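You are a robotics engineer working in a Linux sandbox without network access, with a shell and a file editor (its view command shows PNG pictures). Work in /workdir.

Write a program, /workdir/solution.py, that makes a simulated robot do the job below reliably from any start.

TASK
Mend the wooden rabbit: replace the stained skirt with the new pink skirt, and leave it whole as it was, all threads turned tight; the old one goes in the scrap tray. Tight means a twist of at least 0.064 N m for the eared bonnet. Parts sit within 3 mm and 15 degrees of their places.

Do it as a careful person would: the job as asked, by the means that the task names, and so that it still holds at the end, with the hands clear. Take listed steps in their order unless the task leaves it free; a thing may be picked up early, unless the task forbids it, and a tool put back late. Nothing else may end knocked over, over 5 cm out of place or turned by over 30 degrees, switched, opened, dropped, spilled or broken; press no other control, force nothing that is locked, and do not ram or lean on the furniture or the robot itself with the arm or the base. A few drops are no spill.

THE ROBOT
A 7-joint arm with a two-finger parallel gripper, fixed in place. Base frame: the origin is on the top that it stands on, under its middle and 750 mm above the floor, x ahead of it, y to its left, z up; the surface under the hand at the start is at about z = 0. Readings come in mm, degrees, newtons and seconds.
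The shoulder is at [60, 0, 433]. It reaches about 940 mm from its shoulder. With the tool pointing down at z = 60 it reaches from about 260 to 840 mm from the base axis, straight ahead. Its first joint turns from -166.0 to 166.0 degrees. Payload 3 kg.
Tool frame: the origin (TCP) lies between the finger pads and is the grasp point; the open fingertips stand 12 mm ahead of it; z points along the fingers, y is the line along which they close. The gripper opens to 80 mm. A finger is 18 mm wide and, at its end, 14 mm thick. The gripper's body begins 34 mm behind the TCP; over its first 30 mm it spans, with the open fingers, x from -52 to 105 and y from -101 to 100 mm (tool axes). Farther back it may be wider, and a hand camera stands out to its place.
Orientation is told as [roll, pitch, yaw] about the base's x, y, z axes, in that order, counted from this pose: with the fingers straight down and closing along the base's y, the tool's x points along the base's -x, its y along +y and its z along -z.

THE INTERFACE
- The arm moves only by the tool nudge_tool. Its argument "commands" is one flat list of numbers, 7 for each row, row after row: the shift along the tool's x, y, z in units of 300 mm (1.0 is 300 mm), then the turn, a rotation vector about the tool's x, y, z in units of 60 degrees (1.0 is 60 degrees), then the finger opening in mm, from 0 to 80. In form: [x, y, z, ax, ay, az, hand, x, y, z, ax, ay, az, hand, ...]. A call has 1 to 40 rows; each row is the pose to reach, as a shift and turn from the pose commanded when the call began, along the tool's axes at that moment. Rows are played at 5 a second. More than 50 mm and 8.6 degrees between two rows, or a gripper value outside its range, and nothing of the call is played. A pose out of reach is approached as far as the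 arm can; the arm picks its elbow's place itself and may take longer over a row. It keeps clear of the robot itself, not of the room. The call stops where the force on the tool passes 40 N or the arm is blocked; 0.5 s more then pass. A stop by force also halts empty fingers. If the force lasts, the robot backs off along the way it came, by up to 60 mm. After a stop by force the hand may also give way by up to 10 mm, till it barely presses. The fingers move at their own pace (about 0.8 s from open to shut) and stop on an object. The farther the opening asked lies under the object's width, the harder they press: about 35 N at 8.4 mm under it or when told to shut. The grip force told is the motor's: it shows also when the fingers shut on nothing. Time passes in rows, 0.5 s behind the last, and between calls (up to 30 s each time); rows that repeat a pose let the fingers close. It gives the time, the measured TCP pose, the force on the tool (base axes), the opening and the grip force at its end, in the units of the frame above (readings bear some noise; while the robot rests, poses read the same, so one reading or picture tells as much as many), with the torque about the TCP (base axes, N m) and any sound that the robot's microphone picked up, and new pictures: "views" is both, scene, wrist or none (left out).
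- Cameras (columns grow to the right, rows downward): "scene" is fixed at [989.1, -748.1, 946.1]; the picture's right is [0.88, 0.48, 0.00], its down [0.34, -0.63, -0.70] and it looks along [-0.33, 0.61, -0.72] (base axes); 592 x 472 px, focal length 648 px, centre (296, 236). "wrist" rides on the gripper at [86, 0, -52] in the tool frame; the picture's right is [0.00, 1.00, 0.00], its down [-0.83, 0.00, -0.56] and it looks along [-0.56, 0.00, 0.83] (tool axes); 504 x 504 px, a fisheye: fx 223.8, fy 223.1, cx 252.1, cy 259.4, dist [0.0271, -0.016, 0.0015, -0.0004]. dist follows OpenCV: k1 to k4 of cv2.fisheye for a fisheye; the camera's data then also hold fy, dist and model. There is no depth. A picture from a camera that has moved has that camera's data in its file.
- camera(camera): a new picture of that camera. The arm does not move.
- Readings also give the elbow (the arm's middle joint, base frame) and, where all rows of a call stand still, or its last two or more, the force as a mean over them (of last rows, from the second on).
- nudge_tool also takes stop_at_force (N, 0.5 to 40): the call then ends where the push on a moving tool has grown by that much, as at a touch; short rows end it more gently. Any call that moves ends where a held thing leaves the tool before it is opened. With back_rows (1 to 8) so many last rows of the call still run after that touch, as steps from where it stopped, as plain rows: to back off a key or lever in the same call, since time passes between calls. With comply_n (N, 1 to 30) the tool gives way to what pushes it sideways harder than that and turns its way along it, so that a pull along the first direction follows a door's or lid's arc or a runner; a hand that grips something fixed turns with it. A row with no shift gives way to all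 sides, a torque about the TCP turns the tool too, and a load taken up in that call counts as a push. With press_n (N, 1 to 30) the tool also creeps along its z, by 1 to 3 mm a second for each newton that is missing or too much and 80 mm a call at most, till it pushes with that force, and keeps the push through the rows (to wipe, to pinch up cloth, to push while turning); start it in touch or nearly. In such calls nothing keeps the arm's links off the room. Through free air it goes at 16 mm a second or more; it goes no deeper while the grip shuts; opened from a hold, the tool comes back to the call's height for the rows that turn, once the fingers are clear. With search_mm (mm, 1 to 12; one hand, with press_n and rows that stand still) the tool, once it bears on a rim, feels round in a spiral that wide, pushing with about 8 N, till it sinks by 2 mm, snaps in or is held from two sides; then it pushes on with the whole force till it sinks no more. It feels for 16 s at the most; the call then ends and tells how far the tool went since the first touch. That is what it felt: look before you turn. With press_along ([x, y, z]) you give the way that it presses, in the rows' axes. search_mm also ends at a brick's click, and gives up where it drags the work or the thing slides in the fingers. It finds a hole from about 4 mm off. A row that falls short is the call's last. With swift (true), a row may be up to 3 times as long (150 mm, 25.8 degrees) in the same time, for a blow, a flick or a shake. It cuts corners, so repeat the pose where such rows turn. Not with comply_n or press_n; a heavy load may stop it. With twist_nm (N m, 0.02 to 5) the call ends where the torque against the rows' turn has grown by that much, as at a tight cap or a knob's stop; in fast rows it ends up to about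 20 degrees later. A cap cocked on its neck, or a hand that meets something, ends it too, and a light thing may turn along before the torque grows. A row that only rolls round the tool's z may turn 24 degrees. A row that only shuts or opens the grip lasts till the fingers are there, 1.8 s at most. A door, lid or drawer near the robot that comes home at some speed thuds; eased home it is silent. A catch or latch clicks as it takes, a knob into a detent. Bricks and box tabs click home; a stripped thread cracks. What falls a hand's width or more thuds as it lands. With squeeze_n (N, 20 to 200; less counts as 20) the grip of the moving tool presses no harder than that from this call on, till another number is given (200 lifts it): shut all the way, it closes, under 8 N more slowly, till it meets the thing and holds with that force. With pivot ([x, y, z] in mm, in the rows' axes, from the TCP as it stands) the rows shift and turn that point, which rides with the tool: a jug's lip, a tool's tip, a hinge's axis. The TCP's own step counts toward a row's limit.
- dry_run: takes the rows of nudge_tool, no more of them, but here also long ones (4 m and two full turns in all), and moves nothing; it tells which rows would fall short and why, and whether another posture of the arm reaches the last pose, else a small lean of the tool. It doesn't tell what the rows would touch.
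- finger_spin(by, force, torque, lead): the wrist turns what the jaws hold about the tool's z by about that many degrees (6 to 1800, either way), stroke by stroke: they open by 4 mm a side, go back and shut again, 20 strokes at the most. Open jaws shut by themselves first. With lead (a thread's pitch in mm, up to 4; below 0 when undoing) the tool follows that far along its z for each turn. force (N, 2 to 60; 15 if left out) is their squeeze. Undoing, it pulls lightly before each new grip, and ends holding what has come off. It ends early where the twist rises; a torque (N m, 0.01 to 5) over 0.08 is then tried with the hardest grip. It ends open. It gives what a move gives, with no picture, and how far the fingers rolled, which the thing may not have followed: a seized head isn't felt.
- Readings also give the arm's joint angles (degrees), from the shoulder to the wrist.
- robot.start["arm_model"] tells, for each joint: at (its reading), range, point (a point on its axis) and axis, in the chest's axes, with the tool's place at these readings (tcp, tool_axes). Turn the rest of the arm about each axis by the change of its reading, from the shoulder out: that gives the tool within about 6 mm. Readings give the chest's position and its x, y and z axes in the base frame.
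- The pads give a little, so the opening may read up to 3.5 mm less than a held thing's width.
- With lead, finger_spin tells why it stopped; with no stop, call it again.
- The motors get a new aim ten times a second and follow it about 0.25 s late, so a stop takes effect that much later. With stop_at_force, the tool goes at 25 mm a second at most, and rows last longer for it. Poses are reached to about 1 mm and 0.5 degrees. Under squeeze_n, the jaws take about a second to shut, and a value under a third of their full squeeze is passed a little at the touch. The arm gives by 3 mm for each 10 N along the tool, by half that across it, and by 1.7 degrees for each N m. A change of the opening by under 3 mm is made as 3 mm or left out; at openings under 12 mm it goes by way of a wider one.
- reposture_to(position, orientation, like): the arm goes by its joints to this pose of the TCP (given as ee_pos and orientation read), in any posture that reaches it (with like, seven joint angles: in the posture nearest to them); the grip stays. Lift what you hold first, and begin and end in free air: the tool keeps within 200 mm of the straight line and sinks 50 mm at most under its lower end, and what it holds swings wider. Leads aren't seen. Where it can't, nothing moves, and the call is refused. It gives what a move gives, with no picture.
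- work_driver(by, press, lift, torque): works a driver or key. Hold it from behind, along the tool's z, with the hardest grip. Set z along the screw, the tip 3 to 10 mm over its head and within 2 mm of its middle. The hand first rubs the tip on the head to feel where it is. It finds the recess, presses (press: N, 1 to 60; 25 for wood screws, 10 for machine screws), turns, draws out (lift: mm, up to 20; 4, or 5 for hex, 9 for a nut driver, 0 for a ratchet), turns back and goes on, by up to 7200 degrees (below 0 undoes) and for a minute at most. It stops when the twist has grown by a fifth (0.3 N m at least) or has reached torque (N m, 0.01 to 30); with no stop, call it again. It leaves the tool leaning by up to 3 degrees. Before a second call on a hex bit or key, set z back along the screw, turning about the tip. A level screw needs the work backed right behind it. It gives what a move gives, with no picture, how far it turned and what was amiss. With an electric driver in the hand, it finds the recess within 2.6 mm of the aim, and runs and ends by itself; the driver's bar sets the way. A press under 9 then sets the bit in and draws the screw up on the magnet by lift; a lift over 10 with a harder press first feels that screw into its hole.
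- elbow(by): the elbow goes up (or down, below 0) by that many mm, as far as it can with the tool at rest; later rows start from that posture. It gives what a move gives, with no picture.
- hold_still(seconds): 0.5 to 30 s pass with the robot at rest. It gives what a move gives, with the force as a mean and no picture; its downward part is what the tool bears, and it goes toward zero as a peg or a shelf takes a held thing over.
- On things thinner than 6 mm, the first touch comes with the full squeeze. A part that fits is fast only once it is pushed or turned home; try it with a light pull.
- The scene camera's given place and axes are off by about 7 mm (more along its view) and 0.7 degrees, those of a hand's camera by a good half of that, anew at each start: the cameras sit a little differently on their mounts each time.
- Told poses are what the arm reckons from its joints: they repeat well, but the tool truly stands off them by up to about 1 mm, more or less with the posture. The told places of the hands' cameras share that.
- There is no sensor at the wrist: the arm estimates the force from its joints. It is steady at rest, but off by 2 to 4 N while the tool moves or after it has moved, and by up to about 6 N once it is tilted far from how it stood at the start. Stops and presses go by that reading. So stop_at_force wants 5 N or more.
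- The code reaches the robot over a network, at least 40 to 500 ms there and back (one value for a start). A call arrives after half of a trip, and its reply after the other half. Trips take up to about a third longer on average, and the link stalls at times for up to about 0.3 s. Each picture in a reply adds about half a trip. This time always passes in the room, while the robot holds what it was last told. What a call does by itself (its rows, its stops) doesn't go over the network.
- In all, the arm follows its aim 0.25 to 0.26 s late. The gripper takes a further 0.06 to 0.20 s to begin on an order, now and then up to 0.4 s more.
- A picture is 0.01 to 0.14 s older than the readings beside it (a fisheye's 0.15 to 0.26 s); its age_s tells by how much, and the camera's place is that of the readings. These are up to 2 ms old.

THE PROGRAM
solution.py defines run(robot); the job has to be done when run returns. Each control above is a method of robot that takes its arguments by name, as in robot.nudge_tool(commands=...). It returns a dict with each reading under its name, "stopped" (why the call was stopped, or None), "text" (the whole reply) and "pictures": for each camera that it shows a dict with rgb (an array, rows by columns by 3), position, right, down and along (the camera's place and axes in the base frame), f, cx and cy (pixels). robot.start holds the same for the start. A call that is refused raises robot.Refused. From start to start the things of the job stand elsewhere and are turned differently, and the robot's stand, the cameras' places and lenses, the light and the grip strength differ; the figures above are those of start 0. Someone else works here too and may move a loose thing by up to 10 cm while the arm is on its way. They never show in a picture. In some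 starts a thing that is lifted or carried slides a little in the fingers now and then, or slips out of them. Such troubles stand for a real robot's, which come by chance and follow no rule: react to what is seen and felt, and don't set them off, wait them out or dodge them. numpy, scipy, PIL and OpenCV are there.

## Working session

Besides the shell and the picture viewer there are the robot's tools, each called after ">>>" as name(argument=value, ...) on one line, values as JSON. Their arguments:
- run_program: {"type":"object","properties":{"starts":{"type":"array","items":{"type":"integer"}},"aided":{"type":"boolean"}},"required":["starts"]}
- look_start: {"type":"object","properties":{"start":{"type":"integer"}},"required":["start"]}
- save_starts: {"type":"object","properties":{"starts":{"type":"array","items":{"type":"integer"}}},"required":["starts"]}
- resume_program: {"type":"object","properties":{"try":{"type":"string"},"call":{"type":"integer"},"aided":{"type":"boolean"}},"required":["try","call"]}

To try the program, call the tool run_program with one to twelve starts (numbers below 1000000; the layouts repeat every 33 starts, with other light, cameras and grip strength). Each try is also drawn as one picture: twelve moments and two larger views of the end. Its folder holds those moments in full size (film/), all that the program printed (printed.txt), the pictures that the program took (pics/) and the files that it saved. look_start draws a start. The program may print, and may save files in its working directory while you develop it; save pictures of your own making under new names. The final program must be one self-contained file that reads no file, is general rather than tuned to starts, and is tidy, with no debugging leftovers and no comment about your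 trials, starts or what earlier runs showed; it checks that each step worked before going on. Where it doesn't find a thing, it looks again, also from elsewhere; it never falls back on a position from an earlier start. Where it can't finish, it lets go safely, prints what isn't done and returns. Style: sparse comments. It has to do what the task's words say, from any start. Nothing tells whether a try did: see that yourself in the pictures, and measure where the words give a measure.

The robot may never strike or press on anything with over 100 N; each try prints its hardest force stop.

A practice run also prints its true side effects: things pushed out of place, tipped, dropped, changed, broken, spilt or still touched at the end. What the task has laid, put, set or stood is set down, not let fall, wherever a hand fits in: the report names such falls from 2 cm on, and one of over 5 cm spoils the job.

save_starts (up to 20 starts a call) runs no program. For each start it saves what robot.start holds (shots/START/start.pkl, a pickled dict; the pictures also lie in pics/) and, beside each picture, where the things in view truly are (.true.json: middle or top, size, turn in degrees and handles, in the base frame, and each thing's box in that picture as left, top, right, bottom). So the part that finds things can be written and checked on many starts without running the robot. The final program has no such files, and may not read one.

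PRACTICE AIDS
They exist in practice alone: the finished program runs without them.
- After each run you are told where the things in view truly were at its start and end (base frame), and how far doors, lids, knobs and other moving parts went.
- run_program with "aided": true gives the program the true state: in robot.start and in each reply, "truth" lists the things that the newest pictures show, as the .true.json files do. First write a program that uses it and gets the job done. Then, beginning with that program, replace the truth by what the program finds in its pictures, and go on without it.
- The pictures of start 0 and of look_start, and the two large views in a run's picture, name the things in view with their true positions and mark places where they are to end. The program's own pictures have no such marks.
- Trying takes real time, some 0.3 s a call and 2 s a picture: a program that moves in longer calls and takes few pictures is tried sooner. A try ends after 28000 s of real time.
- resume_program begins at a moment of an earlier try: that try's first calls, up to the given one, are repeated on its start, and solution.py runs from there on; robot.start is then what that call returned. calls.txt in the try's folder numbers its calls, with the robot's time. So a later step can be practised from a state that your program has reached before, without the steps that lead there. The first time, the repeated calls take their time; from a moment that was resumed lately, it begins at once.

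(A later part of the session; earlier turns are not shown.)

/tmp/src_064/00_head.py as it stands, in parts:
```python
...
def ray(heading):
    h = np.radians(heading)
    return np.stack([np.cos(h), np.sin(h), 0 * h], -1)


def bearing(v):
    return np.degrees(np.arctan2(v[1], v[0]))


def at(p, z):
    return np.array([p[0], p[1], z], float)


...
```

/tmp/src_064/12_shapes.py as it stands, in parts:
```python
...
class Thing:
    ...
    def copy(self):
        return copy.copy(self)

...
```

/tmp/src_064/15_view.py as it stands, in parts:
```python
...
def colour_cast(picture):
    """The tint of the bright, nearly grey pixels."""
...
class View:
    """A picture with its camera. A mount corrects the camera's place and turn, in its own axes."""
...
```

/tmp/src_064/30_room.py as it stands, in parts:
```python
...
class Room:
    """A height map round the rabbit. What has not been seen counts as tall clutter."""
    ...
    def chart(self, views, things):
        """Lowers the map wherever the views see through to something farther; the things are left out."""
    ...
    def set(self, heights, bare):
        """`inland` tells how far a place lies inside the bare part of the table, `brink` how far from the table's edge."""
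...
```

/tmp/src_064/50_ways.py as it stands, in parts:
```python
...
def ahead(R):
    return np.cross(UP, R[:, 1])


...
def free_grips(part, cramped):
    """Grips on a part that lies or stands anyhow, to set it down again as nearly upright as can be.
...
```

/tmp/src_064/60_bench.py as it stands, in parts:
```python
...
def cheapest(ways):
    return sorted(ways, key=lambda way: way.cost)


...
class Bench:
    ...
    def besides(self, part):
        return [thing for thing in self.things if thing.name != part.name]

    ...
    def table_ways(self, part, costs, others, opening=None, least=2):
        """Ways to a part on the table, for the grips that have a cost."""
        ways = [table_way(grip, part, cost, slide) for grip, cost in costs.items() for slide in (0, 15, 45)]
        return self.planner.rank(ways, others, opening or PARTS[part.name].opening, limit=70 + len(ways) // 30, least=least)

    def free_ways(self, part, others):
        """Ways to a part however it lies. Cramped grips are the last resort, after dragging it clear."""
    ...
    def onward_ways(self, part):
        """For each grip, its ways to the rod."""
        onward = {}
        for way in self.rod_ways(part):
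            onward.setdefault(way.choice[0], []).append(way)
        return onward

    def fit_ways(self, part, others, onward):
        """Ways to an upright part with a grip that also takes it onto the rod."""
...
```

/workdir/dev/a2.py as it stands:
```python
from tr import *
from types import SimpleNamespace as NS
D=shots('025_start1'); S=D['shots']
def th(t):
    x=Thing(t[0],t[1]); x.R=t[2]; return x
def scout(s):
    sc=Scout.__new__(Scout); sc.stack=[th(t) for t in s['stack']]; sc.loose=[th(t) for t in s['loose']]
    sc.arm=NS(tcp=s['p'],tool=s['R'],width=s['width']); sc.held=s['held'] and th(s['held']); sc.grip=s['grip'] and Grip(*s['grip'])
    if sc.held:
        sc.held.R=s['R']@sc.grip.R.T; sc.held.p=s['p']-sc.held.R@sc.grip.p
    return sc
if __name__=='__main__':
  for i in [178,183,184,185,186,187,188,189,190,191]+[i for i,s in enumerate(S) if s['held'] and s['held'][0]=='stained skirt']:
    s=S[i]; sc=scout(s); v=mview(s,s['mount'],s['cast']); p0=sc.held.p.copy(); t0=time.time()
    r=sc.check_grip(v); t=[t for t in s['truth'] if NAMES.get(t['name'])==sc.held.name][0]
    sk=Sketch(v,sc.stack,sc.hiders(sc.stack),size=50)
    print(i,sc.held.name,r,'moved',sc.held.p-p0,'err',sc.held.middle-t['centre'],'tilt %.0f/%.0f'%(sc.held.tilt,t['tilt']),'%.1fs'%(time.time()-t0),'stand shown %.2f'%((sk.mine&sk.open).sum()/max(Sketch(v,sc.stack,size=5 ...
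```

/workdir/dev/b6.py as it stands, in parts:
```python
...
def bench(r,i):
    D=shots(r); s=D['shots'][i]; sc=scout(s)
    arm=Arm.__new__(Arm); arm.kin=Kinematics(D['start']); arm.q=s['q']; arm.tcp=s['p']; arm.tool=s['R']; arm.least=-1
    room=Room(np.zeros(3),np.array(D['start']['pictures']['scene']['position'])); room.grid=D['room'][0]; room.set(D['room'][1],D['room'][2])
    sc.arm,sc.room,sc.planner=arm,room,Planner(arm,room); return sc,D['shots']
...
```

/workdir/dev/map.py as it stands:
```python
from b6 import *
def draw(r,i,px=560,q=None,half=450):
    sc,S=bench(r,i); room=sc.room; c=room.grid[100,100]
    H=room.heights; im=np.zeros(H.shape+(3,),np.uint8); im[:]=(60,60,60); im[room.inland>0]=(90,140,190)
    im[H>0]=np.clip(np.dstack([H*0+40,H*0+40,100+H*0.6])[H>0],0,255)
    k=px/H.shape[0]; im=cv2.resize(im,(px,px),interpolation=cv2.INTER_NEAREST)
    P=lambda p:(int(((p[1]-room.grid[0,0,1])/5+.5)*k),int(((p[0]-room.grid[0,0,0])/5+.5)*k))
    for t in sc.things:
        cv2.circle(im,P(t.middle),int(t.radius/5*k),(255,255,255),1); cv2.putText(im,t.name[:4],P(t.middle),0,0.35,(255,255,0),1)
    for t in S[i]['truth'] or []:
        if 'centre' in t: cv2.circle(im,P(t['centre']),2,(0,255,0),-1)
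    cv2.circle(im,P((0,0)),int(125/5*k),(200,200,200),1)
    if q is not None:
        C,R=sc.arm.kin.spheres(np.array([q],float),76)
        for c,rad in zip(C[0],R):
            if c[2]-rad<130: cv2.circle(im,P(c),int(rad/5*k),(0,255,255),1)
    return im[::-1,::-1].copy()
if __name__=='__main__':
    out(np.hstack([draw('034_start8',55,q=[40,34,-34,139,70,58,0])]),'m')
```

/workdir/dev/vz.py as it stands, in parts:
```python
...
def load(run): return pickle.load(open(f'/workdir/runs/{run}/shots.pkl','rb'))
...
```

View /workdir/runs/065_start272/film.png

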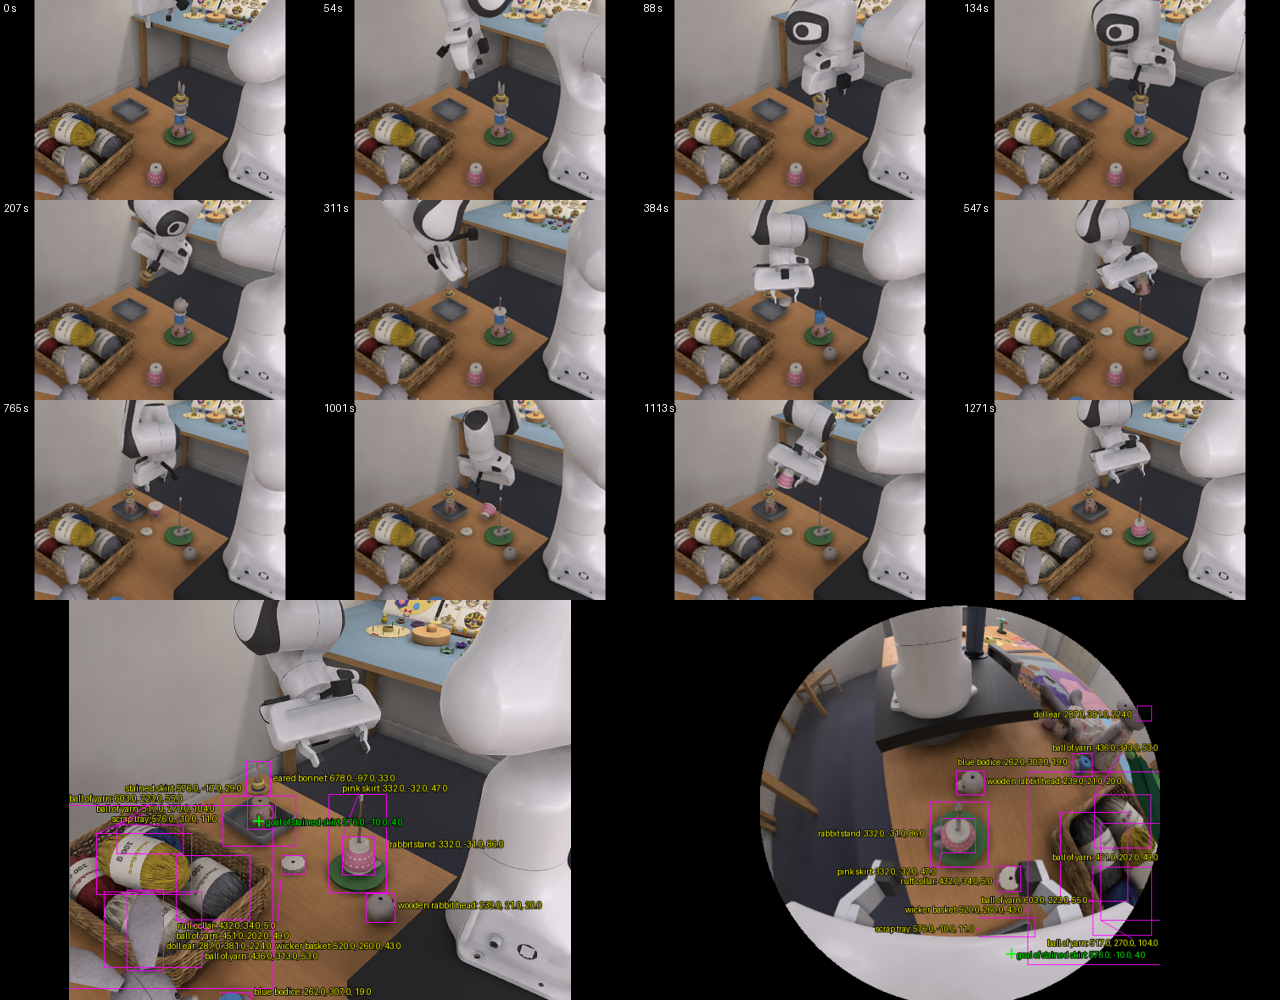

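```bash
cd /workdir; ls runs/065_start272/pics | wc -l; ls runs/065_start272/pics | tail -30 | tr '\n' ' '; tail -50 runs/065_start272/calls.txt | cut -c1-140 | tr '\n' ';'; cat dev/b6.py | head -50; cat dev/tail.py | head -70
```

```text
222
540_wrist.json 540_wrist.png 545_wrist.json 545_wrist.png 549_wrist.json 549_wrist.png 562_wrist.json 562_wrist.png 566_wrist.json 566_wrist.png 569_wrist.json 569_wrist.png 572_wrist.json 572_wrist.png 577_wrist.json 577_wrist.png 580_wrist.json 580_wrist.png 584_wrist.json 584_wrist.png 590_wrist.json 590_wrist.png 594_wrist.json 594_wrist.png 602_wrist.json 602_wrist.png 617_wrist.json 617_wrist.png 621_wrist.json 621_wrist.png 551 1097.8 s nudge_tool;552 1098.9 s hold_still;553 1099.0 s camera;554 1102.4 s nudge_tool;555 1103.3 s reposture_to;556 1105.3 s nudge_tool;557 1106.1 s reposture_to;558 1108.3 s nudge_tool;559 1109.2 s reposture_to;560 1112.6 s nudge_tool;561 1113.4 s reposture_to;562 1116.2 s nudge_tool;563 1117.0 s reposture_to;564 1119.7 s nudge_tool;565 1120.5 s reposture_to;566 1121.6 s hold_still;567 1121.6 s camera;568 1122.8 s nudge_tool;569 1126.1 s nudge_tool;570 1127.2 s hold_still;571 1127.3 s camera;572 1128.4 s nudge_tool;573 1129.7 s nudge_tool;574 1130.5 s nudge_tool;575 1131.4 s nudge_tool;576 1134.2 s nudge_tool;577 1136.8 s nudge_tool;578 1139.1 s nudge_tool;579 1141.5 s nudge_tool;580 1143.4 s nudge_tool;581 1144.5 s nudge_tool;582 1152.1 s nudge_tool;583 1153.3 s nudge_tool;584 1154.4 s nudge_tool;585 1173.5 s hold_still;586 1174.2 s nudge_tool;587 1191.8 s hold_still;588 1192.6 s nudge_tool;589 1210.8 s hold_still;590 1211.6 s nudge_tool;591 1229.1 s hold_still;592 1229.8 s nudge_tool;593 1247.3 s hold_still;594 1248.1 s nudge_tool;595 1265.8 s hold_still;596 1266.6 s nudge_tool;597 1268.1 s hold_still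;598 1268.9 s nudge_tool;599 1270.5 s hold_still;600 1271.2 s nudge_tool;from a2 import *
def bench(r,i):
    D=shots(r); s=D['shots'][i]; sc=scout(s)
    arm=Arm.__new__(Arm); arm.kin=Kinematics(D['start']); arm.q=s['q']; arm.tcp=s['p']; arm.tool=s['R']; arm.least=-1
    room=Room(np.zeros(3),np.array(D['start']['pictures']['scene']['position'])); room.grid=D['room'][0]; room.set(D['room'][1],D['room'][2])
    sc.arm,sc.room,sc.planner=arm,room,Planner(arm,room); return sc,D['shots']
if __name__=='__main__':
  for r,idx in (('025_start1',(20,21,22)),('032_start7',(32,33,34))):
    sc,S=bench(r,idx[-1]); V=[mview(S[i],S[i]['mount'],S[i]['cast']) for i in idx]
    rough=sc.named('head'); t0=time.time(); s,h=sc.lying(V,rough); print(s,h.middle,h.tilt,time.time()-t0)
    c=sc.room.cells(h.middle); print(sc.room.heights[c[0]-8:c[0]+9:2,c[1]-8:c[1]+13:2].astype(int))
    t0=time.time(); W=sc.free_ways(h,sc.besides(h)); print(len(W),time.time()-t0,[(round(w.cost,1),round(w.choice[0].cost,1),round(bearing(ahead(w.R[0]))),round(np.degrees(np.arctan2(-w.R[0][2,2],w.R[0][2,0])))) for w in W[:4]])


# ======== DEV ========
import pickle as _pk, sys as _sys, time as _time, traceback as _tb
np.set_printoptions(precision=1,suppress=True,linewidth=200)
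_N={'rabbit stand':'stand','pink skirt':'pink skirt','stained skirt':'stained skirt','blue bodice':'bodice','ruff collar':'collar','wooden rabbit head':'head','eared bonnet':'bonnet'}
_LOG=open('log.txt','w'); _SHOTS=[]; _S={'truth':{}, 'job':None,'t':0}
def _log(*a): print('%5.0f'%_S['t'],*a,file=_LOG,flush=True)
def _note(reply):
    _S['t']=reply.get('time',_S['t'])
    if reply.get('pictures'):
        _S['truth']={}
        for t in reply.get('truth') or []:
            n=_N.get(t['name'])
            if n:
                f=t['yaw']-90; off={'bodice':4.0,'head':3.7}.get(n,0)
                _S['truth'][n]=(at(np.array(t['centre'])-off*ray(f)*(t['tilt']<15),t['foot_top_z'][0]),f,t['tilt'],np.array(t['centre']))
def _err(th):
    t=_S['truth'].get(th.name)
    if not t: return '%s at %s f%.0f'%(th.name,th.p,th.facing)
    return '%s at %s err %s f %.0f df %.0f tilt %.0f/%.0f'%(th.name,np.round(th.p).astype(int),at(th.middle,th.p[2])-t[0] if t[2]<15 else th.middle-t[3],t[1],wrap(th.facing-t[1]),th.tilt,t[2])
class _Robot:
    def __init__(s,r): s.r=r; s.start=r.start; s.Refused=r.Refused; s.n=0
    def __getattr__(s,k):
        def f(**kw):
            try: r=getattr(s.r,k)(**kw)
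            except s.r.Refused as e: s.n+=1; _log('    #%d REFUSED'%s.n,k,str(e)[:200],np.round(_S['job'].arm.q),np.round(kw.get('like',0))); raise
            s.n+=1; _note(r)
            extra=[l for l in r['text'].split('\n') if any(w in l for w in ('sound','out of reach','heard'))]
            if k in('nudge_tool','reposture_to'):
                _log('    #%d'%s.n,k[:5],len(kw.get('commands',[]))//7,'f%d'%kw['stop_at_force'] if 'stop_at_force' in kw else '',r['ee_pos'],'F',r['force'],'Tz',r['ft_torque'][2],'w',r['width'],np.round(r['joint angles']).astype(int),(r['stopped'] or '').replace('the force on the tool changed','FSTOP|').split('|')[0][:70],*extra)
            if k=='camera':
                j=_S['job']; _SHOTS.append(dict(n=s.n,p=j.arm.tcp,R=j.arm.tool,q=j.arm.q,width=j.arm.width,pictures=r['pictures'],truth=r.get('truth'),mount=j.arm.mount.copy(),cast=j.arm.cast,stack=[t.copy() for t in j.stack],loose=[t.copy() for t in j.loose],held=j.held and j.held.copy(),grip=j.grip))
                _log('    #%d picture %d'%(s.n,len(_SHOTS)-1))
            return r
        return f
_match=Scout.match
def _match2(self,views,group,play,*a,**k):
    sc,tr=_match(self,views,group,play,*a,**k)
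    if not _S.get('quiet'): _log('  match%d %.2f mv %s'%(len(views),sc,tr[0].p-group[0].p),_err(tr[0]))
    _S['best']=max(_S.get('best',0),sc)
    return sc,tr
def _quiet(name,tell):
    f=getattr(Scout,name)
    def g(self,*a,**k):
        old=_S.get('quiet'); _S['quiet']=True; _S['best']=0; c=_time.process_time()
        try: r=f(self,*a,**k)
        finally: _S['quiet']=old
        _log('  %s %.2f %.0fs'%(name,_S['best'],_time.process_time()-c),_err(tell(self,r,a))); return r
    setattr(Scout,name,g)
_quiet('check_grip',lambda s,r,a:s.held); _quiet('lying',lambda s,r,a:r[1]); _quiet('seated',lambda s,r,a:r[1]); _quiet('locate',lambda s,r,a:a[0][0])
Scout.match=_match2
_search=search
def search(views,group,*a,**k):
    r=_search(views,group,*a,**k); _log('  search %.2f'%r,_err(group[0])); return r
def _wrap(cls,name):
    f=getattr(cls,name)
    def g(self,*a,**k):
        _log(name.upper(),*[x.name for x in a if isinstance(x,Thing)],'held' if self.held else '',self.held.name if self.held else '','cpu %.0f'%_time.process_time())
        try: return f(self,*a,**k)
        except Trouble as e: _log('TROUBLE in',name,repr(e)); raise
    setattr(cls,name,g)
for _n in ('survey','take_off','park','scrap','fetch','put_on','recover','drag','thread','find','tighten','turn_back','inspect','give_up'):
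    if hasattr(Job,_n): _wrap(Job,_n)
_go=Scout.go
def _go2(self,ways):
    if not ways: _log('  no ways')
    w=_go(self,ways); _log('  went way %d of %d cost %.1f heading %.0f dip %.0f dq %s'%([x is w for x in ways].index(True),len(ways),w.cost,bearing(ahead(w.R[0])),np.degrees(np.arctan2(-w.R[0][2,2],w.R[0][2,0])),np.round(self.arm.q-w.q[0]).astype(int))); return w
Scout.go=_go2
_init=Job.__init__
```

```bash
cd /workdir; awk '$2>420 && $2<560' runs/065_start272/calls.txt | cut -c1-60 | tr '\n' ';' | cut -c1-2500; echo; python - <<'E'
import json,glob,os,cv2,numpy as np
fs=sorted(glob.glob('runs/065_start272/pics/*_wrist.json'))
print(json.load(open(fs[40])).keys())
for f in fs[25:60]:
    d=json.load(open(f)); print(os.path.basename(f)[:3],np.round(d.get('position')).astype(int),end=' | ')
E
```

```text
204 421.5 s nudge_tool;205 423.2 s nudge_tool;206 428.6 s nudge_tool;207 429.4 s nudge_tool;208 431.2 s nudge_tool;209 432.8 s hold_still;210 434.1 s nudge_tool;211 435.9 s reposture_to;212 437.0 s hold_still;213 437.0 s camera;214 439.6 s reposture_to;215 440.7 s hold_still;216 440.7 s camera;217 442.4 s reposture_to;218 443.4 s hold_still;219 443.5 s camera;220 448.0 s reposture_to;221 449.1 s hold_still;222 449.2 s camera;223 452.0 s reposture_to;224 453.1 s hold_still;225 453.1 s camera;226 456.9 s reposture_to;227 458.0 s hold_still;228 458.1 s camera;229 460.4 s reposture_to;230 462.5 s reposture_to;231 463.6 s hold_still;232 463.6 s camera;233 465.8 s reposture_to;234 466.8 s hold_still;235 466.9 s camera;236 477.2 s reposture_to;237 480.0 s reposture_to;238 481.1 s hold_still;239 481.1 s camera;240 482.0 s reposture_to;241 483.1 s hold_still;242 483.1 s camera;243 484.0 s reposture_to;244 485.1 s hold_still;245 485.1 s camera;246 486.0 s reposture_to;247 487.1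 s hold_still;248 487.1 s camera;249 519.2 s reposture_to;250 521.2 s reposture_to;251 522.2 s nudge_tool;252 523.3 s hold_still;253 523.3 s camera;254 524.4 s nudge_tool;255 527.7 s nudge_tool;256 528.8 s hold_still;257 528.9 s camera;258 529.9 s nudge_tool;259 537.5 s nudge_tool;260 539.2 s nudge_tool;261 546.8 s nudge_tool;262 547.6 s nudge_tool;263 549.7 s nudge_tool;264 550.8 s hold_still;265 550.9 s camera;266 555.8 s nudge_tool;267 556.8 s reposture_to;

dict_keys(['position', 'right', 'down', 'along', 'f', 'cx', 'cy', 'fy', 'dist', 'model', 'age_s'])
179 [231   2 248] | 189 [230  -3 247] | 195 [377 -34 315] | 199 [308 -31 316] | 208 [377 -36 315] | 215 [405  55 246] | 224 [403  58 245] | 230 [354  17 317] | 234 [325 -47 316] | 246 [417 126 429] | 249 [ 362 -209  414] | 252 [458 -24 428] | 255 [302 -73 620] | 259 [212 290 600] | 262 [ 622 -120  600] | 266 [482 238 414] | 269 [473  30 428] | 274 [332 188 226] | 277 [332 188 226] | 280 [332 188 226] | 283 [332 188 226] | 289 [419 -49 316] | 293 [349 -36 316] | 302 [418 -49 316] | 308 [566   9 248] | 312 [564  11 189] | 322 [564  10 248] | 329 [212  78 186] | 333 [211  79 112] | 342 [213  80 185] | 355 [ 539 -116  185] | 364 [ 541 -117  183] | 370 [447 -92 251] | 374 [446 -93 177] | 382 [446 -93 251] | 
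```

```bash
cd /workdir; python - <<'E'
import cv2,numpy as np
ims=[]
for n in (230,234,246,259,266,274,277,283):
    im=cv2.imread('runs/065_start272/pics/%03d_wrist.png'%n); im=cv2.resize(im,(380,380)); cv2.putText(im,str(n),(5,20),0,0.6,(255,255,255),2); ims.append(im)
cv2.imwrite('view/s272.png',np.vstack([np.hstack(ims[:4]),np.hstack(ims[4:])]))
E
awk '$2>384 && $2<422' runs/065_start272/calls.txt | cut -c1-60 | tr '\n' ';'
```

```text
183 384.1 s hold_still;184 384.1 s camera;185 385.1 s nudge_tool;186 390.7 s nudge_tool;187 393.1 s nudge_tool;188 393.8 s nudge_tool;189 395.0 s nudge_tool;190 398.1 s nudge_tool;191 399.3 s nudge_tool;192 400.4 s hold_still;193 400.4 s camera;194 406.6 s reposture_to;195 407.4 s reposture_to;196 408.4 s nudge_tool;197 409.5 s hold_still;198 409.5 s camera;199 410.6 s nudge_tool;200 413.9 s nudge_tool;201 415.0 s hold_still;202 415.1 s camera;203 416.1 s nudge_tool;204 421.5 s nudge_tool;
```

View /workdir/view/s272.png

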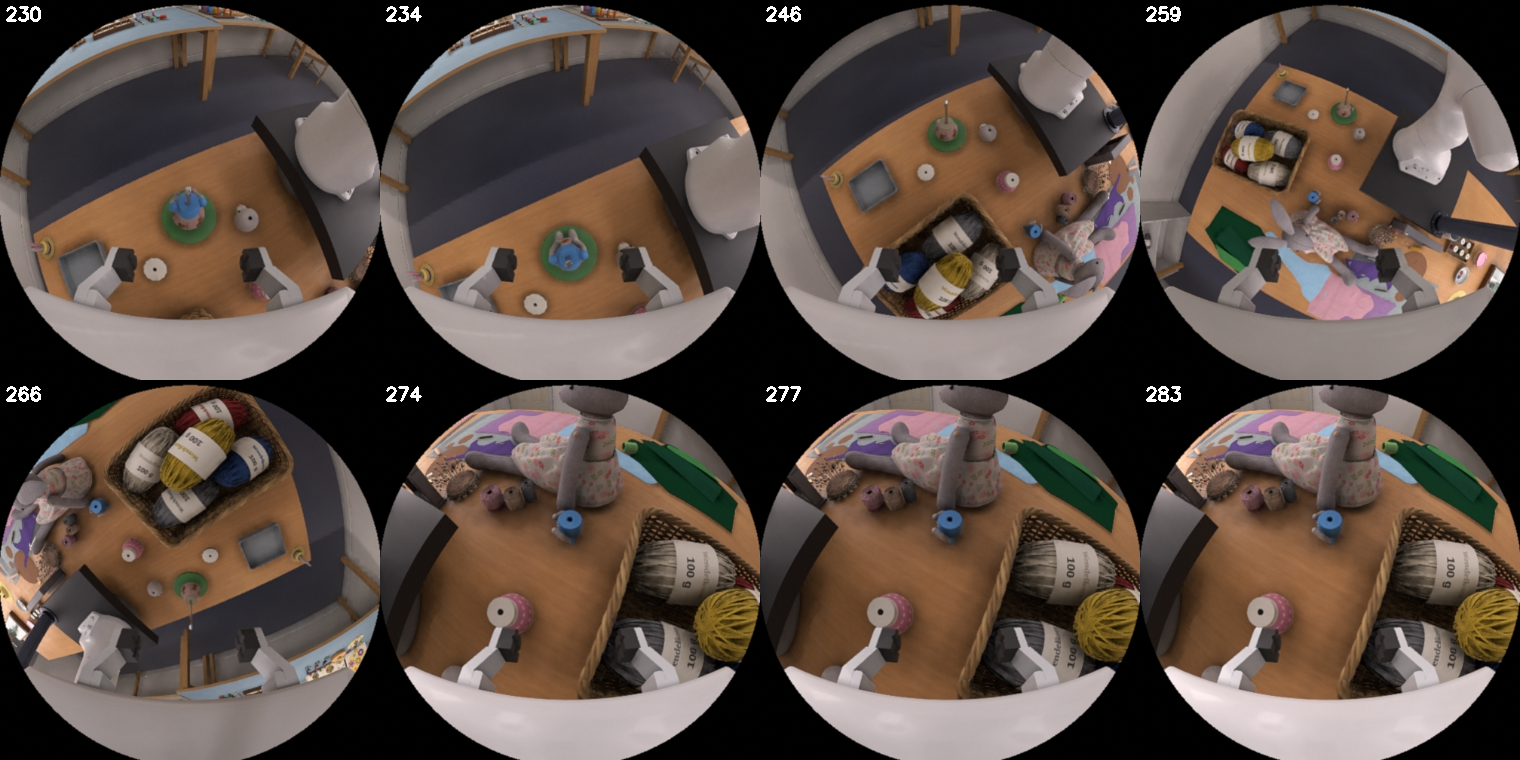

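```bash
cd /workdir; ls dev | tr '\n' ' '; echo; sed -n 70,120p dev/tail.py; cat dev/throw.py dev/stop_pink.py; cat dev/a2.py | head -30; cat src/15_view.py | sed -n 1,50p; ls -d runs/*_start8 runs/*_start41 runs/*_start107 runs/*_start140 runs/*_start206 runs/*_start239 | tr '\n' ' '
```

```text
a1.py a2.py a3.py a4.py around.sh b1.py b2.py b3.py b4.py b5.py b6.py base0.py c1.py c10.py c11.py c12.py c13.py c14.py c2.py c3.py c4.py c5.py c6.py c7.py c8.py c9.py cal.pkl collect.py collect2.py collect3.py collect4.py d1.py d10.py d11.py d12.py d13.py d14.py d15.py d16.py d2.py d3.py d4.py d5.py d6.py d7.py d8.py d9.py dv.py e1.py e10.py e11.py e12.py e2.py e3.py e4.py e5.py e6.py e7.py e8.py e9.py ev.sh flip.py lg.sh lib.py m1.py m2.py map.py mk.sh o.png p1.py p2.py p3.py p4.py p5.py p6.py p7.py p8.py pic.py plan.py plan035.py r1.py room0.pkl room10.pkl room11.pkl room12.pkl room15.pkl room25.pkl room30.pkl room8.pkl s1.py s2.py s3.py s4.py seq.sh shape.py sol.py stop_pink.py summ.py t1.py t2.py t3.py t4.py t5.py tail.py throw.py tr.py twist.py vz.py x1.py x2.py 
_init=Job.__init__
def _init2(self,robot):
    _S['job']=self
    if _RESUME:
        D=_pk.load(open('/workdir/runs/%s/shots.pkl'%_RESUME[0],'rb')); now=robot.start; robot.start=_S['start']=D['start']; robot.n=_RESUME[1]
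    _init(self,robot)
    if _RESUME:
        self.arm.read(now if 'joint angles' in now else robot.r.hold_still(seconds=0.5)); _unpack(self,D,_RESUME[1])
Job.__init__=_init2
_run=run
def run(robot):
    _note(robot.start)
    try: _run(_Robot(robot))
    finally:
        j=_S['job']; _pk.dump(dict(shots=[{k:([(t.name,t.p,t.R) for t in v] if k in('stack','loose') else (v and (v.name,v.p,v.R)) if k=='held' else (v and (v.p,v.R)) if k=='grip' else v) for k,v in s.items()} for s in _SHOTS],room=(j.room.grid,j.room.heights,j.room.inland>0),start=_S.get('start',robot.start),states=_STATES),open('shots.pkl','wb'))
        _log('END cpu %.0f'%_time.process_time())
STEPS=90
_STATES=[]; _RESUME=None; _HOOK=None
_FLAGS=('heading','turns','upset','fit_grip','tight','unchecked')
def _pack(j):
    t=lambda x:(x.name,x.p.copy(),x.R.copy())
    return dict(n=j.robot.n,stack=[t(x) for x in j.stack],loose=[t(x) for x in j.loose],held=j.held and t(j.held),grip=j.grip and (j.grip.p,j.grip.R),
        lost=[t(x) for x in j.lost],wrong=j.wrong and j.wrong.name,flags={k:getattr(j,k) for k in _FLAGS},arm=(j.arm.opening,j.arm.least,j.arm.mount.copy(),j.arm.p,j.arm.R))
def _unpack(j,D,n):
    s=[s for s in D['states'] if s['n']==n][0]; made={}
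    def t(x):
        if x[0] not in made: made[x[0]]=Thing(x[0],x[1]); made[x[0]].R=x[2]
        return made[x[0]]
    j.stack=[t(x) for x in s['stack']]; j.loose=[t(x) for x in s['loose']]; j.held=s['held'] and t(s['held']); j.lost=[t(x) for x in s['lost']]
    j.grip=s['grip'] and Grip(*s['grip']); j.wrong=made.get(s['wrong']); j.__dict__.update(s['flags'])
    j.arm.opening,j.arm.least,j.arm.mount,j.arm.p,j.arm.R=s['arm']
    j.room.grid=D['room'][0]; j.room.set(D['room'][1],D['room'][2])
_step=Job.step
def _step2(self):
    _STATES.append(_pack(self)); _log('  step at call',self.robot.n)
    if _HOOK:
        r=_HOOK(self)
        if r is not None: return r
    return _step(self)
Job.step=_step2
import os as _os
_START=int(_os.getcwd().split('start')[-1]) if 'start' in _os.getcwd() else -1
_CAP=2600
def _HOOK(j):
    if _S['t']>_CAP: _log('TIME CAP'); print('TIME CAP'); return False
    todo=_PLAN.get(_START,{})
    if j.held and not j.upset and not j.lost and j.fit_grip and j.held.name in todo and j.held.name==j.next_part():
        part=j.held; dip,height=todo.pop(part.name); arm=j.arm; _log('DROP',part.name,dip,height)
        pose=landing(part,j.grip,[dip])[1].shift(height*UP); others=j.besides(part)
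        G=j.room.grid[::4,::4].reshape(-1,3); room=np.minimum(j.room.inland[j.room.cells(G)],np.min([t.footprint(G) for t in others],0)+20)
        G,room=G[np.argsort(-room)[:40]],np.sort(room)[::-1][:40]
        ways=[table_way(j.grip,pose.copy().shift(g,turn(h*UP)),-r/15) for g,r in zip(G,room) for h in range(0,360,30)]
        ways=j.planner.rank(ways,others,80,load=35,limit=150)
        if not ways: _log('DROP impossible'); return None
        way=j.go(ways); arm.reach(way.p[2]); arm.least=-1; arm.fingers(80); j.track(); j.lose(j.held); j.held=None; j.upset=True; return True
_hook1=_HOOK
def _HOOK(j):
    if any(t.name=='pink skirt' for t in j.stack): _log('STOP pink on'); print('pink on'); return False
    return _hook1(j)
from tr import *
from types import SimpleNamespace as NS
D=shots('025_start1'); S=D['shots']
def th(t):
    x=Thing(t[0],t[1]); x.R=t[2]; return x
def scout(s):
    sc=Scout.__new__(Scout); sc.stack=[th(t) for t in s['stack']]; sc.loose=[th(t) for t in s['loose']]
    sc.arm=NS(tcp=s['p'],tool=s['R'],width=s['width']); sc.held=s['held'] and th(s['held']); sc.grip=s['grip'] and Grip(*s['grip'])
    if sc.held:
        sc.held.R=s['R']@sc.grip.R.T; sc.held.p=s['p']-sc.held.R@sc.grip.p
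    return sc
if __name__=='__main__':
  for i in [178,183,184,185,186,187,188,189,190,191]+[i for i,s in enumerate(S) if s['held'] and s['held'][0]=='stained skirt']:
    s=S[i]; sc=scout(s); v=mview(s,s['mount'],s['cast']); p0=sc.held.p.copy(); t0=time.time()
    r=sc.check_grip(v); t=[t for t in s['truth'] if NAMES.get(t['name'])==sc.held.name][0]
    sk=Sketch(v,sc.stack,sc.hiders(sc.stack),size=50)
    print(i,sc.held.name,r,'moved',sc.held.p-p0,'err',sc.held.middle-t['centre'],'tilt %.0f/%.0f'%(sc.held.tilt,t['tilt']),'%.1fs'%(time.time()-t0),'stand shown %.2f'%((sk.mine&sk.open).sum()/max(Sketch(v,sc.stack,size=50).mine.sum(),1)))


# ---------------------------------------------------------------- pictures

def colour_cast(picture):
    """The tint of the bright, nearly grey pixels."""
    pixels = cv2.resize(picture["rgb"], None, fx=0.25, fy=0.25, interpolation=cv2.INTER_AREA).reshape(-1, 3)
    pixels = pixels[(pixels.max(1) < 245) & (pixels.min(1) > 20)].astype(float)
    tints, tint = np.log(pixels / pixels[:, 1:2]), np.zeros(3)
    for width in (0.2, 0.15, 0.1, 0.07, 0.05):
        weights = np.exp(-((tints - tint) ** 2).sum(1) / width ** 2 / 2) * pixels[:, 1] ** 3
        tint = weights @ tints / weights.sum()
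    return np.exp(tint)


class View:
    """A picture with its camera. A mount corrects the camera's place and turn, in its own axes."""

    def __init__(self, picture, cast, mount=np.zeros(6), opening=80):
        self.picture, self.opening, self.dist = picture, opening, picture.get("dist")
        self.centre = np.array([picture["cx"], picture["cy"]])
        self.focal = np.array([picture["f"], picture.get("fy", picture["f"])])
        self.rgb = (picture["rgb"] / cast).astype(np.float32)
        red, green, blue = np.moveaxis(cv2.GaussianBlur(self.rgb, (0, 0), 0.7) + 8, -1, 0)
        self.tone = np.log(np.dstack([red / green, blue / green, (red + green + blue) / 3]))
        wood = np.linalg.norm(self.tone[..., :2] - TONES[TABLE][:2], axis=-1) < 0.08
        light = np.median(self.tone[wood, 2]) if wood.sum() > 2000 else np.log(115)
        self.tone[..., 2] -= light
        self.contrast = self.rgb @ np.float32([[0.8, 0.5, 0.25], [-0.8, 0.5, 0.25], [0, -1, 0.25]]) * float(115 / np.exp(light))
        self.likenesses = {}
        self.remount(mount)

    def remount(self, mount):
        axes = Rotation.from_matrix([self.picture[key] for key in ("right", "down", "along")]).as_matrix()
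        self.origin, self.axes = self.picture["position"] + mount[:3] @ axes, turn(mount[3:]) @ axes
        self.open = np.ones(self.rgb.shape[:2], np.float32)
        if self.dist is not None:
            pixels = np.dstack(np.indices(self.open.shape)[::-1])
            x, y, z = np.moveaxis(self.rays(pixels) @ axes.T @ CAMERA_AXES, -1, 0)
            lens = CAMERA + mount[:3] @ CAMERA_AXES
            depth = (8 - lens[0]) / np.minimum(x, -1e-3)
            ahead, aside = lens[2] + z * depth, np.abs(lens[1] + y * depth) - self.opening / 2
            finger = (ahead < 16) & (aside > -7) & (aside < 20 - np.minimum(ahead, 0))
            self.open *= ~finger & (ahead > -27) & (np.linalg.norm(pixels - self.centre, axis=-1) < 243)

    def stretch(self, angle):
        return np.polyval([*self.dist[::-1], 1], angle ** 2)

    def project(self, points, mount=None):
        d = (points - self.origin) @ self.axes.T
runs/017_start8 runs/018_start8 runs/019_start8 runs/020_start8 runs/034_start8 runs/035_start8 runs/039_start41 runs/041_start8 runs/047_start107 runs/051_start140 runs/052_start206 runs/053_start206 runs/060_start239 runs/062_start239 
```

```bash
cd /workdir; cat src/10_kin.py | sed -n 1,45p; grep -n "class Thing" -A62 src/12_shapes.py
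```

```text
# ---------------------------------------------------------------- the arm's shape and reach

# Spheres (joints before it, x, y, z, radius) with the arm straight up, from the shoulder.
LINK_SPHERES = np.array([
    (0, -30, 0, -270, 122), (0, 0, 0, -170, 70), (1, 0, -30, -80, 65), (1, 0, -65, 0, 65),
    (2, 0, 65, 0, 65), (2, 0, 25, 90, 65), (2, 0, 0, 170, 62), (3, 20, 15, 240, 62),
    (3, 82, 55, 316, 58), (4, 82, -55, 316, 58), (4, 20, -15, 390, 60), (5, 0, 0, 470, 60),
    (5, 0, 40, 530, 50), (5, 0, 75, 590, 38), (5, 0, 80, 640, 42), (5, 0, 80, 700, 52),
    (6, 0, 0, 700, 54), (6, -45, 0, 700, 52), (6, -88, 0, 660, 50), (6, -88, 0, 715, 50),
    (7, -88, 0, 775, 47)], float)
PALM_SPHERES = np.array(
    [(x, y, z, r) for y in np.linspace(-82, 82, 7) for x, z, r in ((0, -54, 24), (-5, -88, 27))]
    + [(-41, 0, -57, 17), (-41, 0, -76, 17), (93, 0, -63, 21), (60, 0, -82, 12),
       (-14, -66, -116, 24), (14, -66, -116, 24)], float)
WRIST_SPHERES = np.array([(0, 0, -140, 47), (0, 0, -200, 50), (0, 0, -255, 50)], float)
# How far the wrist and the hand have to stay from the first spheres: those of the base, then of the upper arm.
SELF_MARGINS = np.array([8, 8, 8, 18, 18, 18, 18])


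def hand_spheres(opening):
    half = opening / 2
    fingers = [(0, s * (half + y), z, r) for s in (-1, 1) for y, z, r in ((7, 3, 11), (9, -11, 12), (15, -25, 13))]
    return np.vstack([PALM_SPHERES, fingers])


class Kinematics:
    """Works on many postures at once; angles in degrees."""

    def __init__(self, start):
        model = start["arm_model"]
        axes, origin = np.array(start["chest axes"]).T, np.array(start["chest position"])
        self.limits = np.array(model["range"])
        self.points = np.array(model["point"]) @ axes.T + origin
        self.axes = unit(np.array(model["axis"]) @ axes.T)
        self.tcp, self.tool = axes @ model["tcp"] + origin, axes @ np.array(model["tool_axes"]).T
        tcp, tool, points, axes = self.forward(-np.array([model["at"]]))
        self.tcp, self.tool, self.points, self.axes = tcp[0], tool[0], points[0], axes[0]
        self.shoulder = self.points[1]

    def frames(self, q):
        R, t = [np.tile(np.eye(3), (len(q), 1, 1))], [np.zeros((len(q), 3))]
        for axis, point, angle in zip(self.axes, self.points, np.radians(q).T):
            K = np.cross(np.eye(3), axis)
76:class Thing:
77-    def __init__(self, name, p, facing=0):
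78-        self.name, self.shape = name, SHAPES[name]
79-        self.radius, self.height = SIZES[name]
80-        self.colours = list(dict.fromkeys(solid[0] for solid in self.shape))[:1 + ("skirt" in name)]
81-        self.reach = np.hypot(self.radius, self.height / 2) + 1
82-        self.p, self.R = np.array(p, float), turn(facing * UP)
83-
84-    @property
85-    def middle(self):
86-        return self.p + self.R[:, 2] * self.height / 2
87-
88-    @property
89-    def facing(self):
90-        return bearing(self.R[:, 0])
91-
92-    @property
93-    def tilt(self):
94-        return float(np.degrees(np.arccos(np.clip(self.R[2, 2], -1, 1))))
95-
96-    def cage(self):
97-        ring = ray(np.arange(0, 360, 30)) * self.radius
98-        return np.vstack([ring, ring + self.height * UP]) @ self.R.T + self.p
99-
100-    def footprint(self, points):
101-        """How far beside the thing the points lie."""
102-        x, y, _ = np.moveaxis((points - self.middle) @ turn(self.facing * UP), -1, 0)
103-        return np.maximum(np.abs(x) - 60, np.abs(y) - 50) if self.name == "tray" else np.hypot(x, y) - self.radius
104-
105-    def distance(self, points):
106-        x, y, z = np.moveaxis((points - self.p) @ self.R, -1, 0)
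107-        if self.name == "tray":
108-            return np.hypot(np.abs(np.maximum(np.abs(x) - 58.5, np.abs(y) - 48.5)), np.maximum(z - 20.5, 0)) - 1.5
109-        bulk = [(52, 10), (42, 22), (3, 171)] if self.name == "stand" else [(self.radius, self.height)]
110-        return np.min([np.hypot(np.maximum(np.hypot(x, y) - radius, 0), np.maximum(np.maximum(z - height, -z), 0))
111-                       for radius, height in bulk], 0)
112-
113-    def shift(self, by, spin=np.eye(3), pivot=0):
114-        self.p, self.R = spin @ (self.p - pivot) + pivot + by, spin @ self.R
115-        return self
116-
117-    def copy(self):
118-        return copy.copy(self)
119-
120-    def resting(self, place, R):
121-        """A copy with the axes R, its middle over the place and its lowest point at the place's height."""
122-        thing = self.copy()
123-        thing.p, thing.R = place - at(R[:, 2] * self.height / 2, (SURFACES[self.name] @ R[2]).min()), R
124-        return thing
```

```bash
cd /workdir/dev; cat > u1.py <<'E'
from map import *
import json,glob,os
R='/workdir/runs/065_start272/pics/'
def pic(f):
    d=json.load(open(f[:-4]+'.json')); d={k:(np.array(v) if isinstance(v,list) else v) for k,v in d.items()}
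    d['rgb']=cv2.imread(f)[...,::-1].copy(); return d
def setup():
    fs=sorted(glob.glob(R+'*_wrist.png'))
    sc,S=bench('062_start239',10)
    cast=colour_cast(pic(fs[0])); V={int(os.path.basename(f)[:3]):f for f in fs}
    return sc,cast,V
def hm(room,things,px=620,c=(262,307),half=250):
    H=room.heights; im=np.zeros(H.shape+(3,),np.uint8); im[:]=(60,60,60); im[room.inland>0]=(90,140,190)
    im[H>0]=cv2.applyColorMap(np.uint8(H*0.88),cv2.COLORMAP_JET)[H>0]
    k=px/H.shape[0]; im=cv2.resize(im,(px,px),interpolation=cv2.INTER_NEAREST)
    P=lambda p:(int(((p[1]-room.grid[0,0,1])/5+.5)*k),int(((p[0]-room.grid[0,0,0])/5+.5)*k))
    for t in things: cv2.circle(im,P(t.middle),int(t.radius/5*k),(255,255,255),1)
    return im[::-1,::-1].copy()
def state(sc):
    sc.stack=[Thing('stand',[332,-31,0],-105),Thing('pink skirt',[332,-31,22])]
    b=Thing('bodice',at(np.array([262,307,0])-4*ray(30),0),30)
    sc.loose=[Thing('tray',[576,-10,0],0),Thing('stained skirt',[576,-17,4]),Thing('collar',[432,34,0]),Thing('head',[239,21,0],-94),Thing('bonnet',[678,-97,0],-140),b]
    return b
if __name__=='__main__':
    sc,cast,V=setup(); print(list(V)[:14],[ (t.name,t.p.round(),round(t.facing)) for t in sc.things])
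    mk=lambda ns:[View(pic(V[n]),cast) for n in ns]
    first=list(V)[:8]
    room=Room(np.array([332.,-31,0]),sc.room.lens); t=time.time()
    room.chart(mk(first),[Thing('stand',[332,-31,0]),Thing('pink skirt',[261,160,0]),Thing('tray',[576,-10,0])]); print(time.time()-t)
    b=state(sc)
    room2=Room(np.array([332.,-31,0]),sc.room.lens); t=time.time()
    room2.chart(mk([246,249,252,255,259,262,266,269,274]),sc.things+[Thing('pink skirt',[261,160,0])]); print(time.time()-t)
    pickle.dump([(r.grid,r.heights,r.inland>0) for r in (room,room2)],open('/tmp/rooms272.pkl','wb'))
    out(np.hstack([hm(room,sc.things),hm(room2,sc.things)]),'m')
E
grep -n "def out" -A3 *.py | head -5; timeout 500 python u1.py 2>&1 | tail -8 | cut -c1-600
```

```text
shape.py:35:def outline2(sk):
shape.py-36-    found, cross = [], cv2.getStructuringElement(cv2.MORPH_CROSS, (3, 3)); self=sk
shape.py-37-    for colour in np.unique(self.colour[self.mine]):
shape.py-38-        patch = (self.colour == colour) & self.mine
--
[0, 4, 9, 13, 16, 20, 24, 27, 31, 36, 39, 49, 54, 96] [('stand', array([332., -30.,   0.]), -106), ('stained skirt', array([332., -30.,  22.]), -106), ('bodice', array([332., -30.,  72.]), -106), ('collar', array([332., -30., 110.]), -106), ('head', array([332., -30., 120.]), -106), ('bonnet', array([332., -30., 161.]), -106), ('pink skirt', array([262., 161.,  -0.]), -2), ('tray', array([577., -10.,   0.]), 0)]
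12.417861461639404
13.88044023513794
```

```bash
cd /workdir; ls -t view | head -3; grep -n "out *=" dev/*.py | head -3; grep -n "^def out" -A3 dev/*.py | grep -v outline | head
```

```text
m.png
s272.png
a241.png
dev/c1.py:20:    V=[View(p,mount[:6]) for p in pics]; out=[]
dev/shape.py:24:    keys=[];vals=[];out=[]
dev/sol.py:866:            np.minimum(self.spaces, np.sqrt(beside ** 2 + over ** 2), out=self.spaces)
dev/shape.py-36-    found, cross = [], cv2.getStructuringElement(cv2.MORPH_CROSS, (3, 3)); self=sk
dev/shape.py-37-    for colour in np.unique(self.colour[self.mine]):
dev/shape.py-38-        patch = (self.colour == colour) & self.mine
--
dev/vz.py:37:def out(im,n='a'): cv2.imwrite(f'/workdir/view/{n}.png',im)
```

View /workdir/view/m.png

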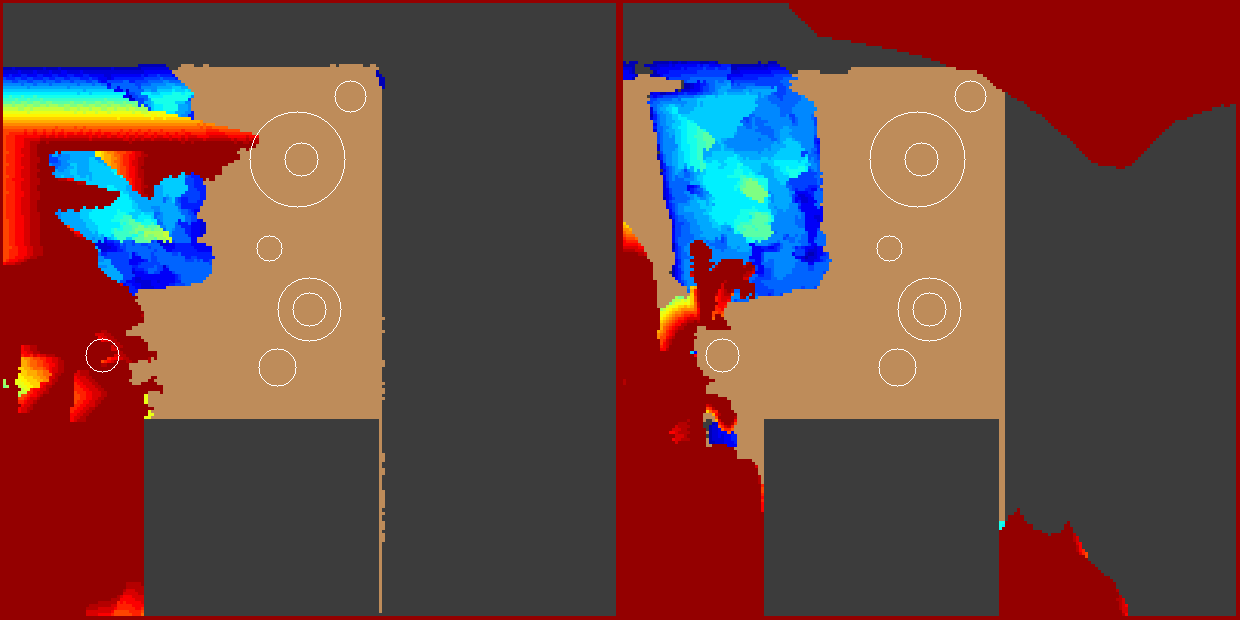

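```bash
cd /workdir/dev; cat > u2.py <<'E'
from u1 import *
sc,cast,V=setup(); b=state(sc)
(g,h1,b1),(g,h2,b2)=pickle.load(open('/tmp/rooms272.pkl','rb'))
sc.room.grid=g
def info(W):
    if not W: return 'none'
    w=W[0]; g=w.choice[0]; return '%4.1f(%d) s%d head %.0f dip %.0f open %.0f'%(w.cost,len(W),w.choice[2],bearing(ahead(w.R[0])),np.degrees(np.arctan2(-w.R[0][2,2],w.R[0][2,0])),g.opening)
for name,h,bb in (('old',h1,b1),('new',h2,b2),('min',np.minimum(h1,h2),b1|b2)):
    sc.room.set(h.copy(),bb); o=sc.besides(b); t=time.time()
    print(name,'fit',info(sc.fit_ways(b,o,sc.onward_ways(b))),'free',info(sc.free_ways(b,o)),'%.0fs'%(time.time()-t),flush=True)
for least in (0,-3,-6,-10):
    for cramped in (False,True):
        grips=free_grips(b,cramped); W=[]
        for op in {g.opening for g in grips}:
            W=cheapest(W+sc.table_ways(b,{g:g.cost for g in grips if g.opening==op},o,op,least))
        print(least,cramped,len(grips),info(W),flush=True)
E
timeout 500 python u2.py 2>&1 | tail -18 | cut -c1-300
```

```text
old fit none free none 5s
new fit none free none 5s
min fit none free none 5s
0 False 108 none
0 True 1620 none
-3 False 108 none
-3 True 1620 33.0(15) s0 head 91 dip 34 open 58
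-6 False 108 none
-6 True 1620 32.4(47) s0 head 93 dip 46 open 64
-10 False 108 none
-10 True 1620 29.8(260) s0 head 90 dip 55 open 70
```

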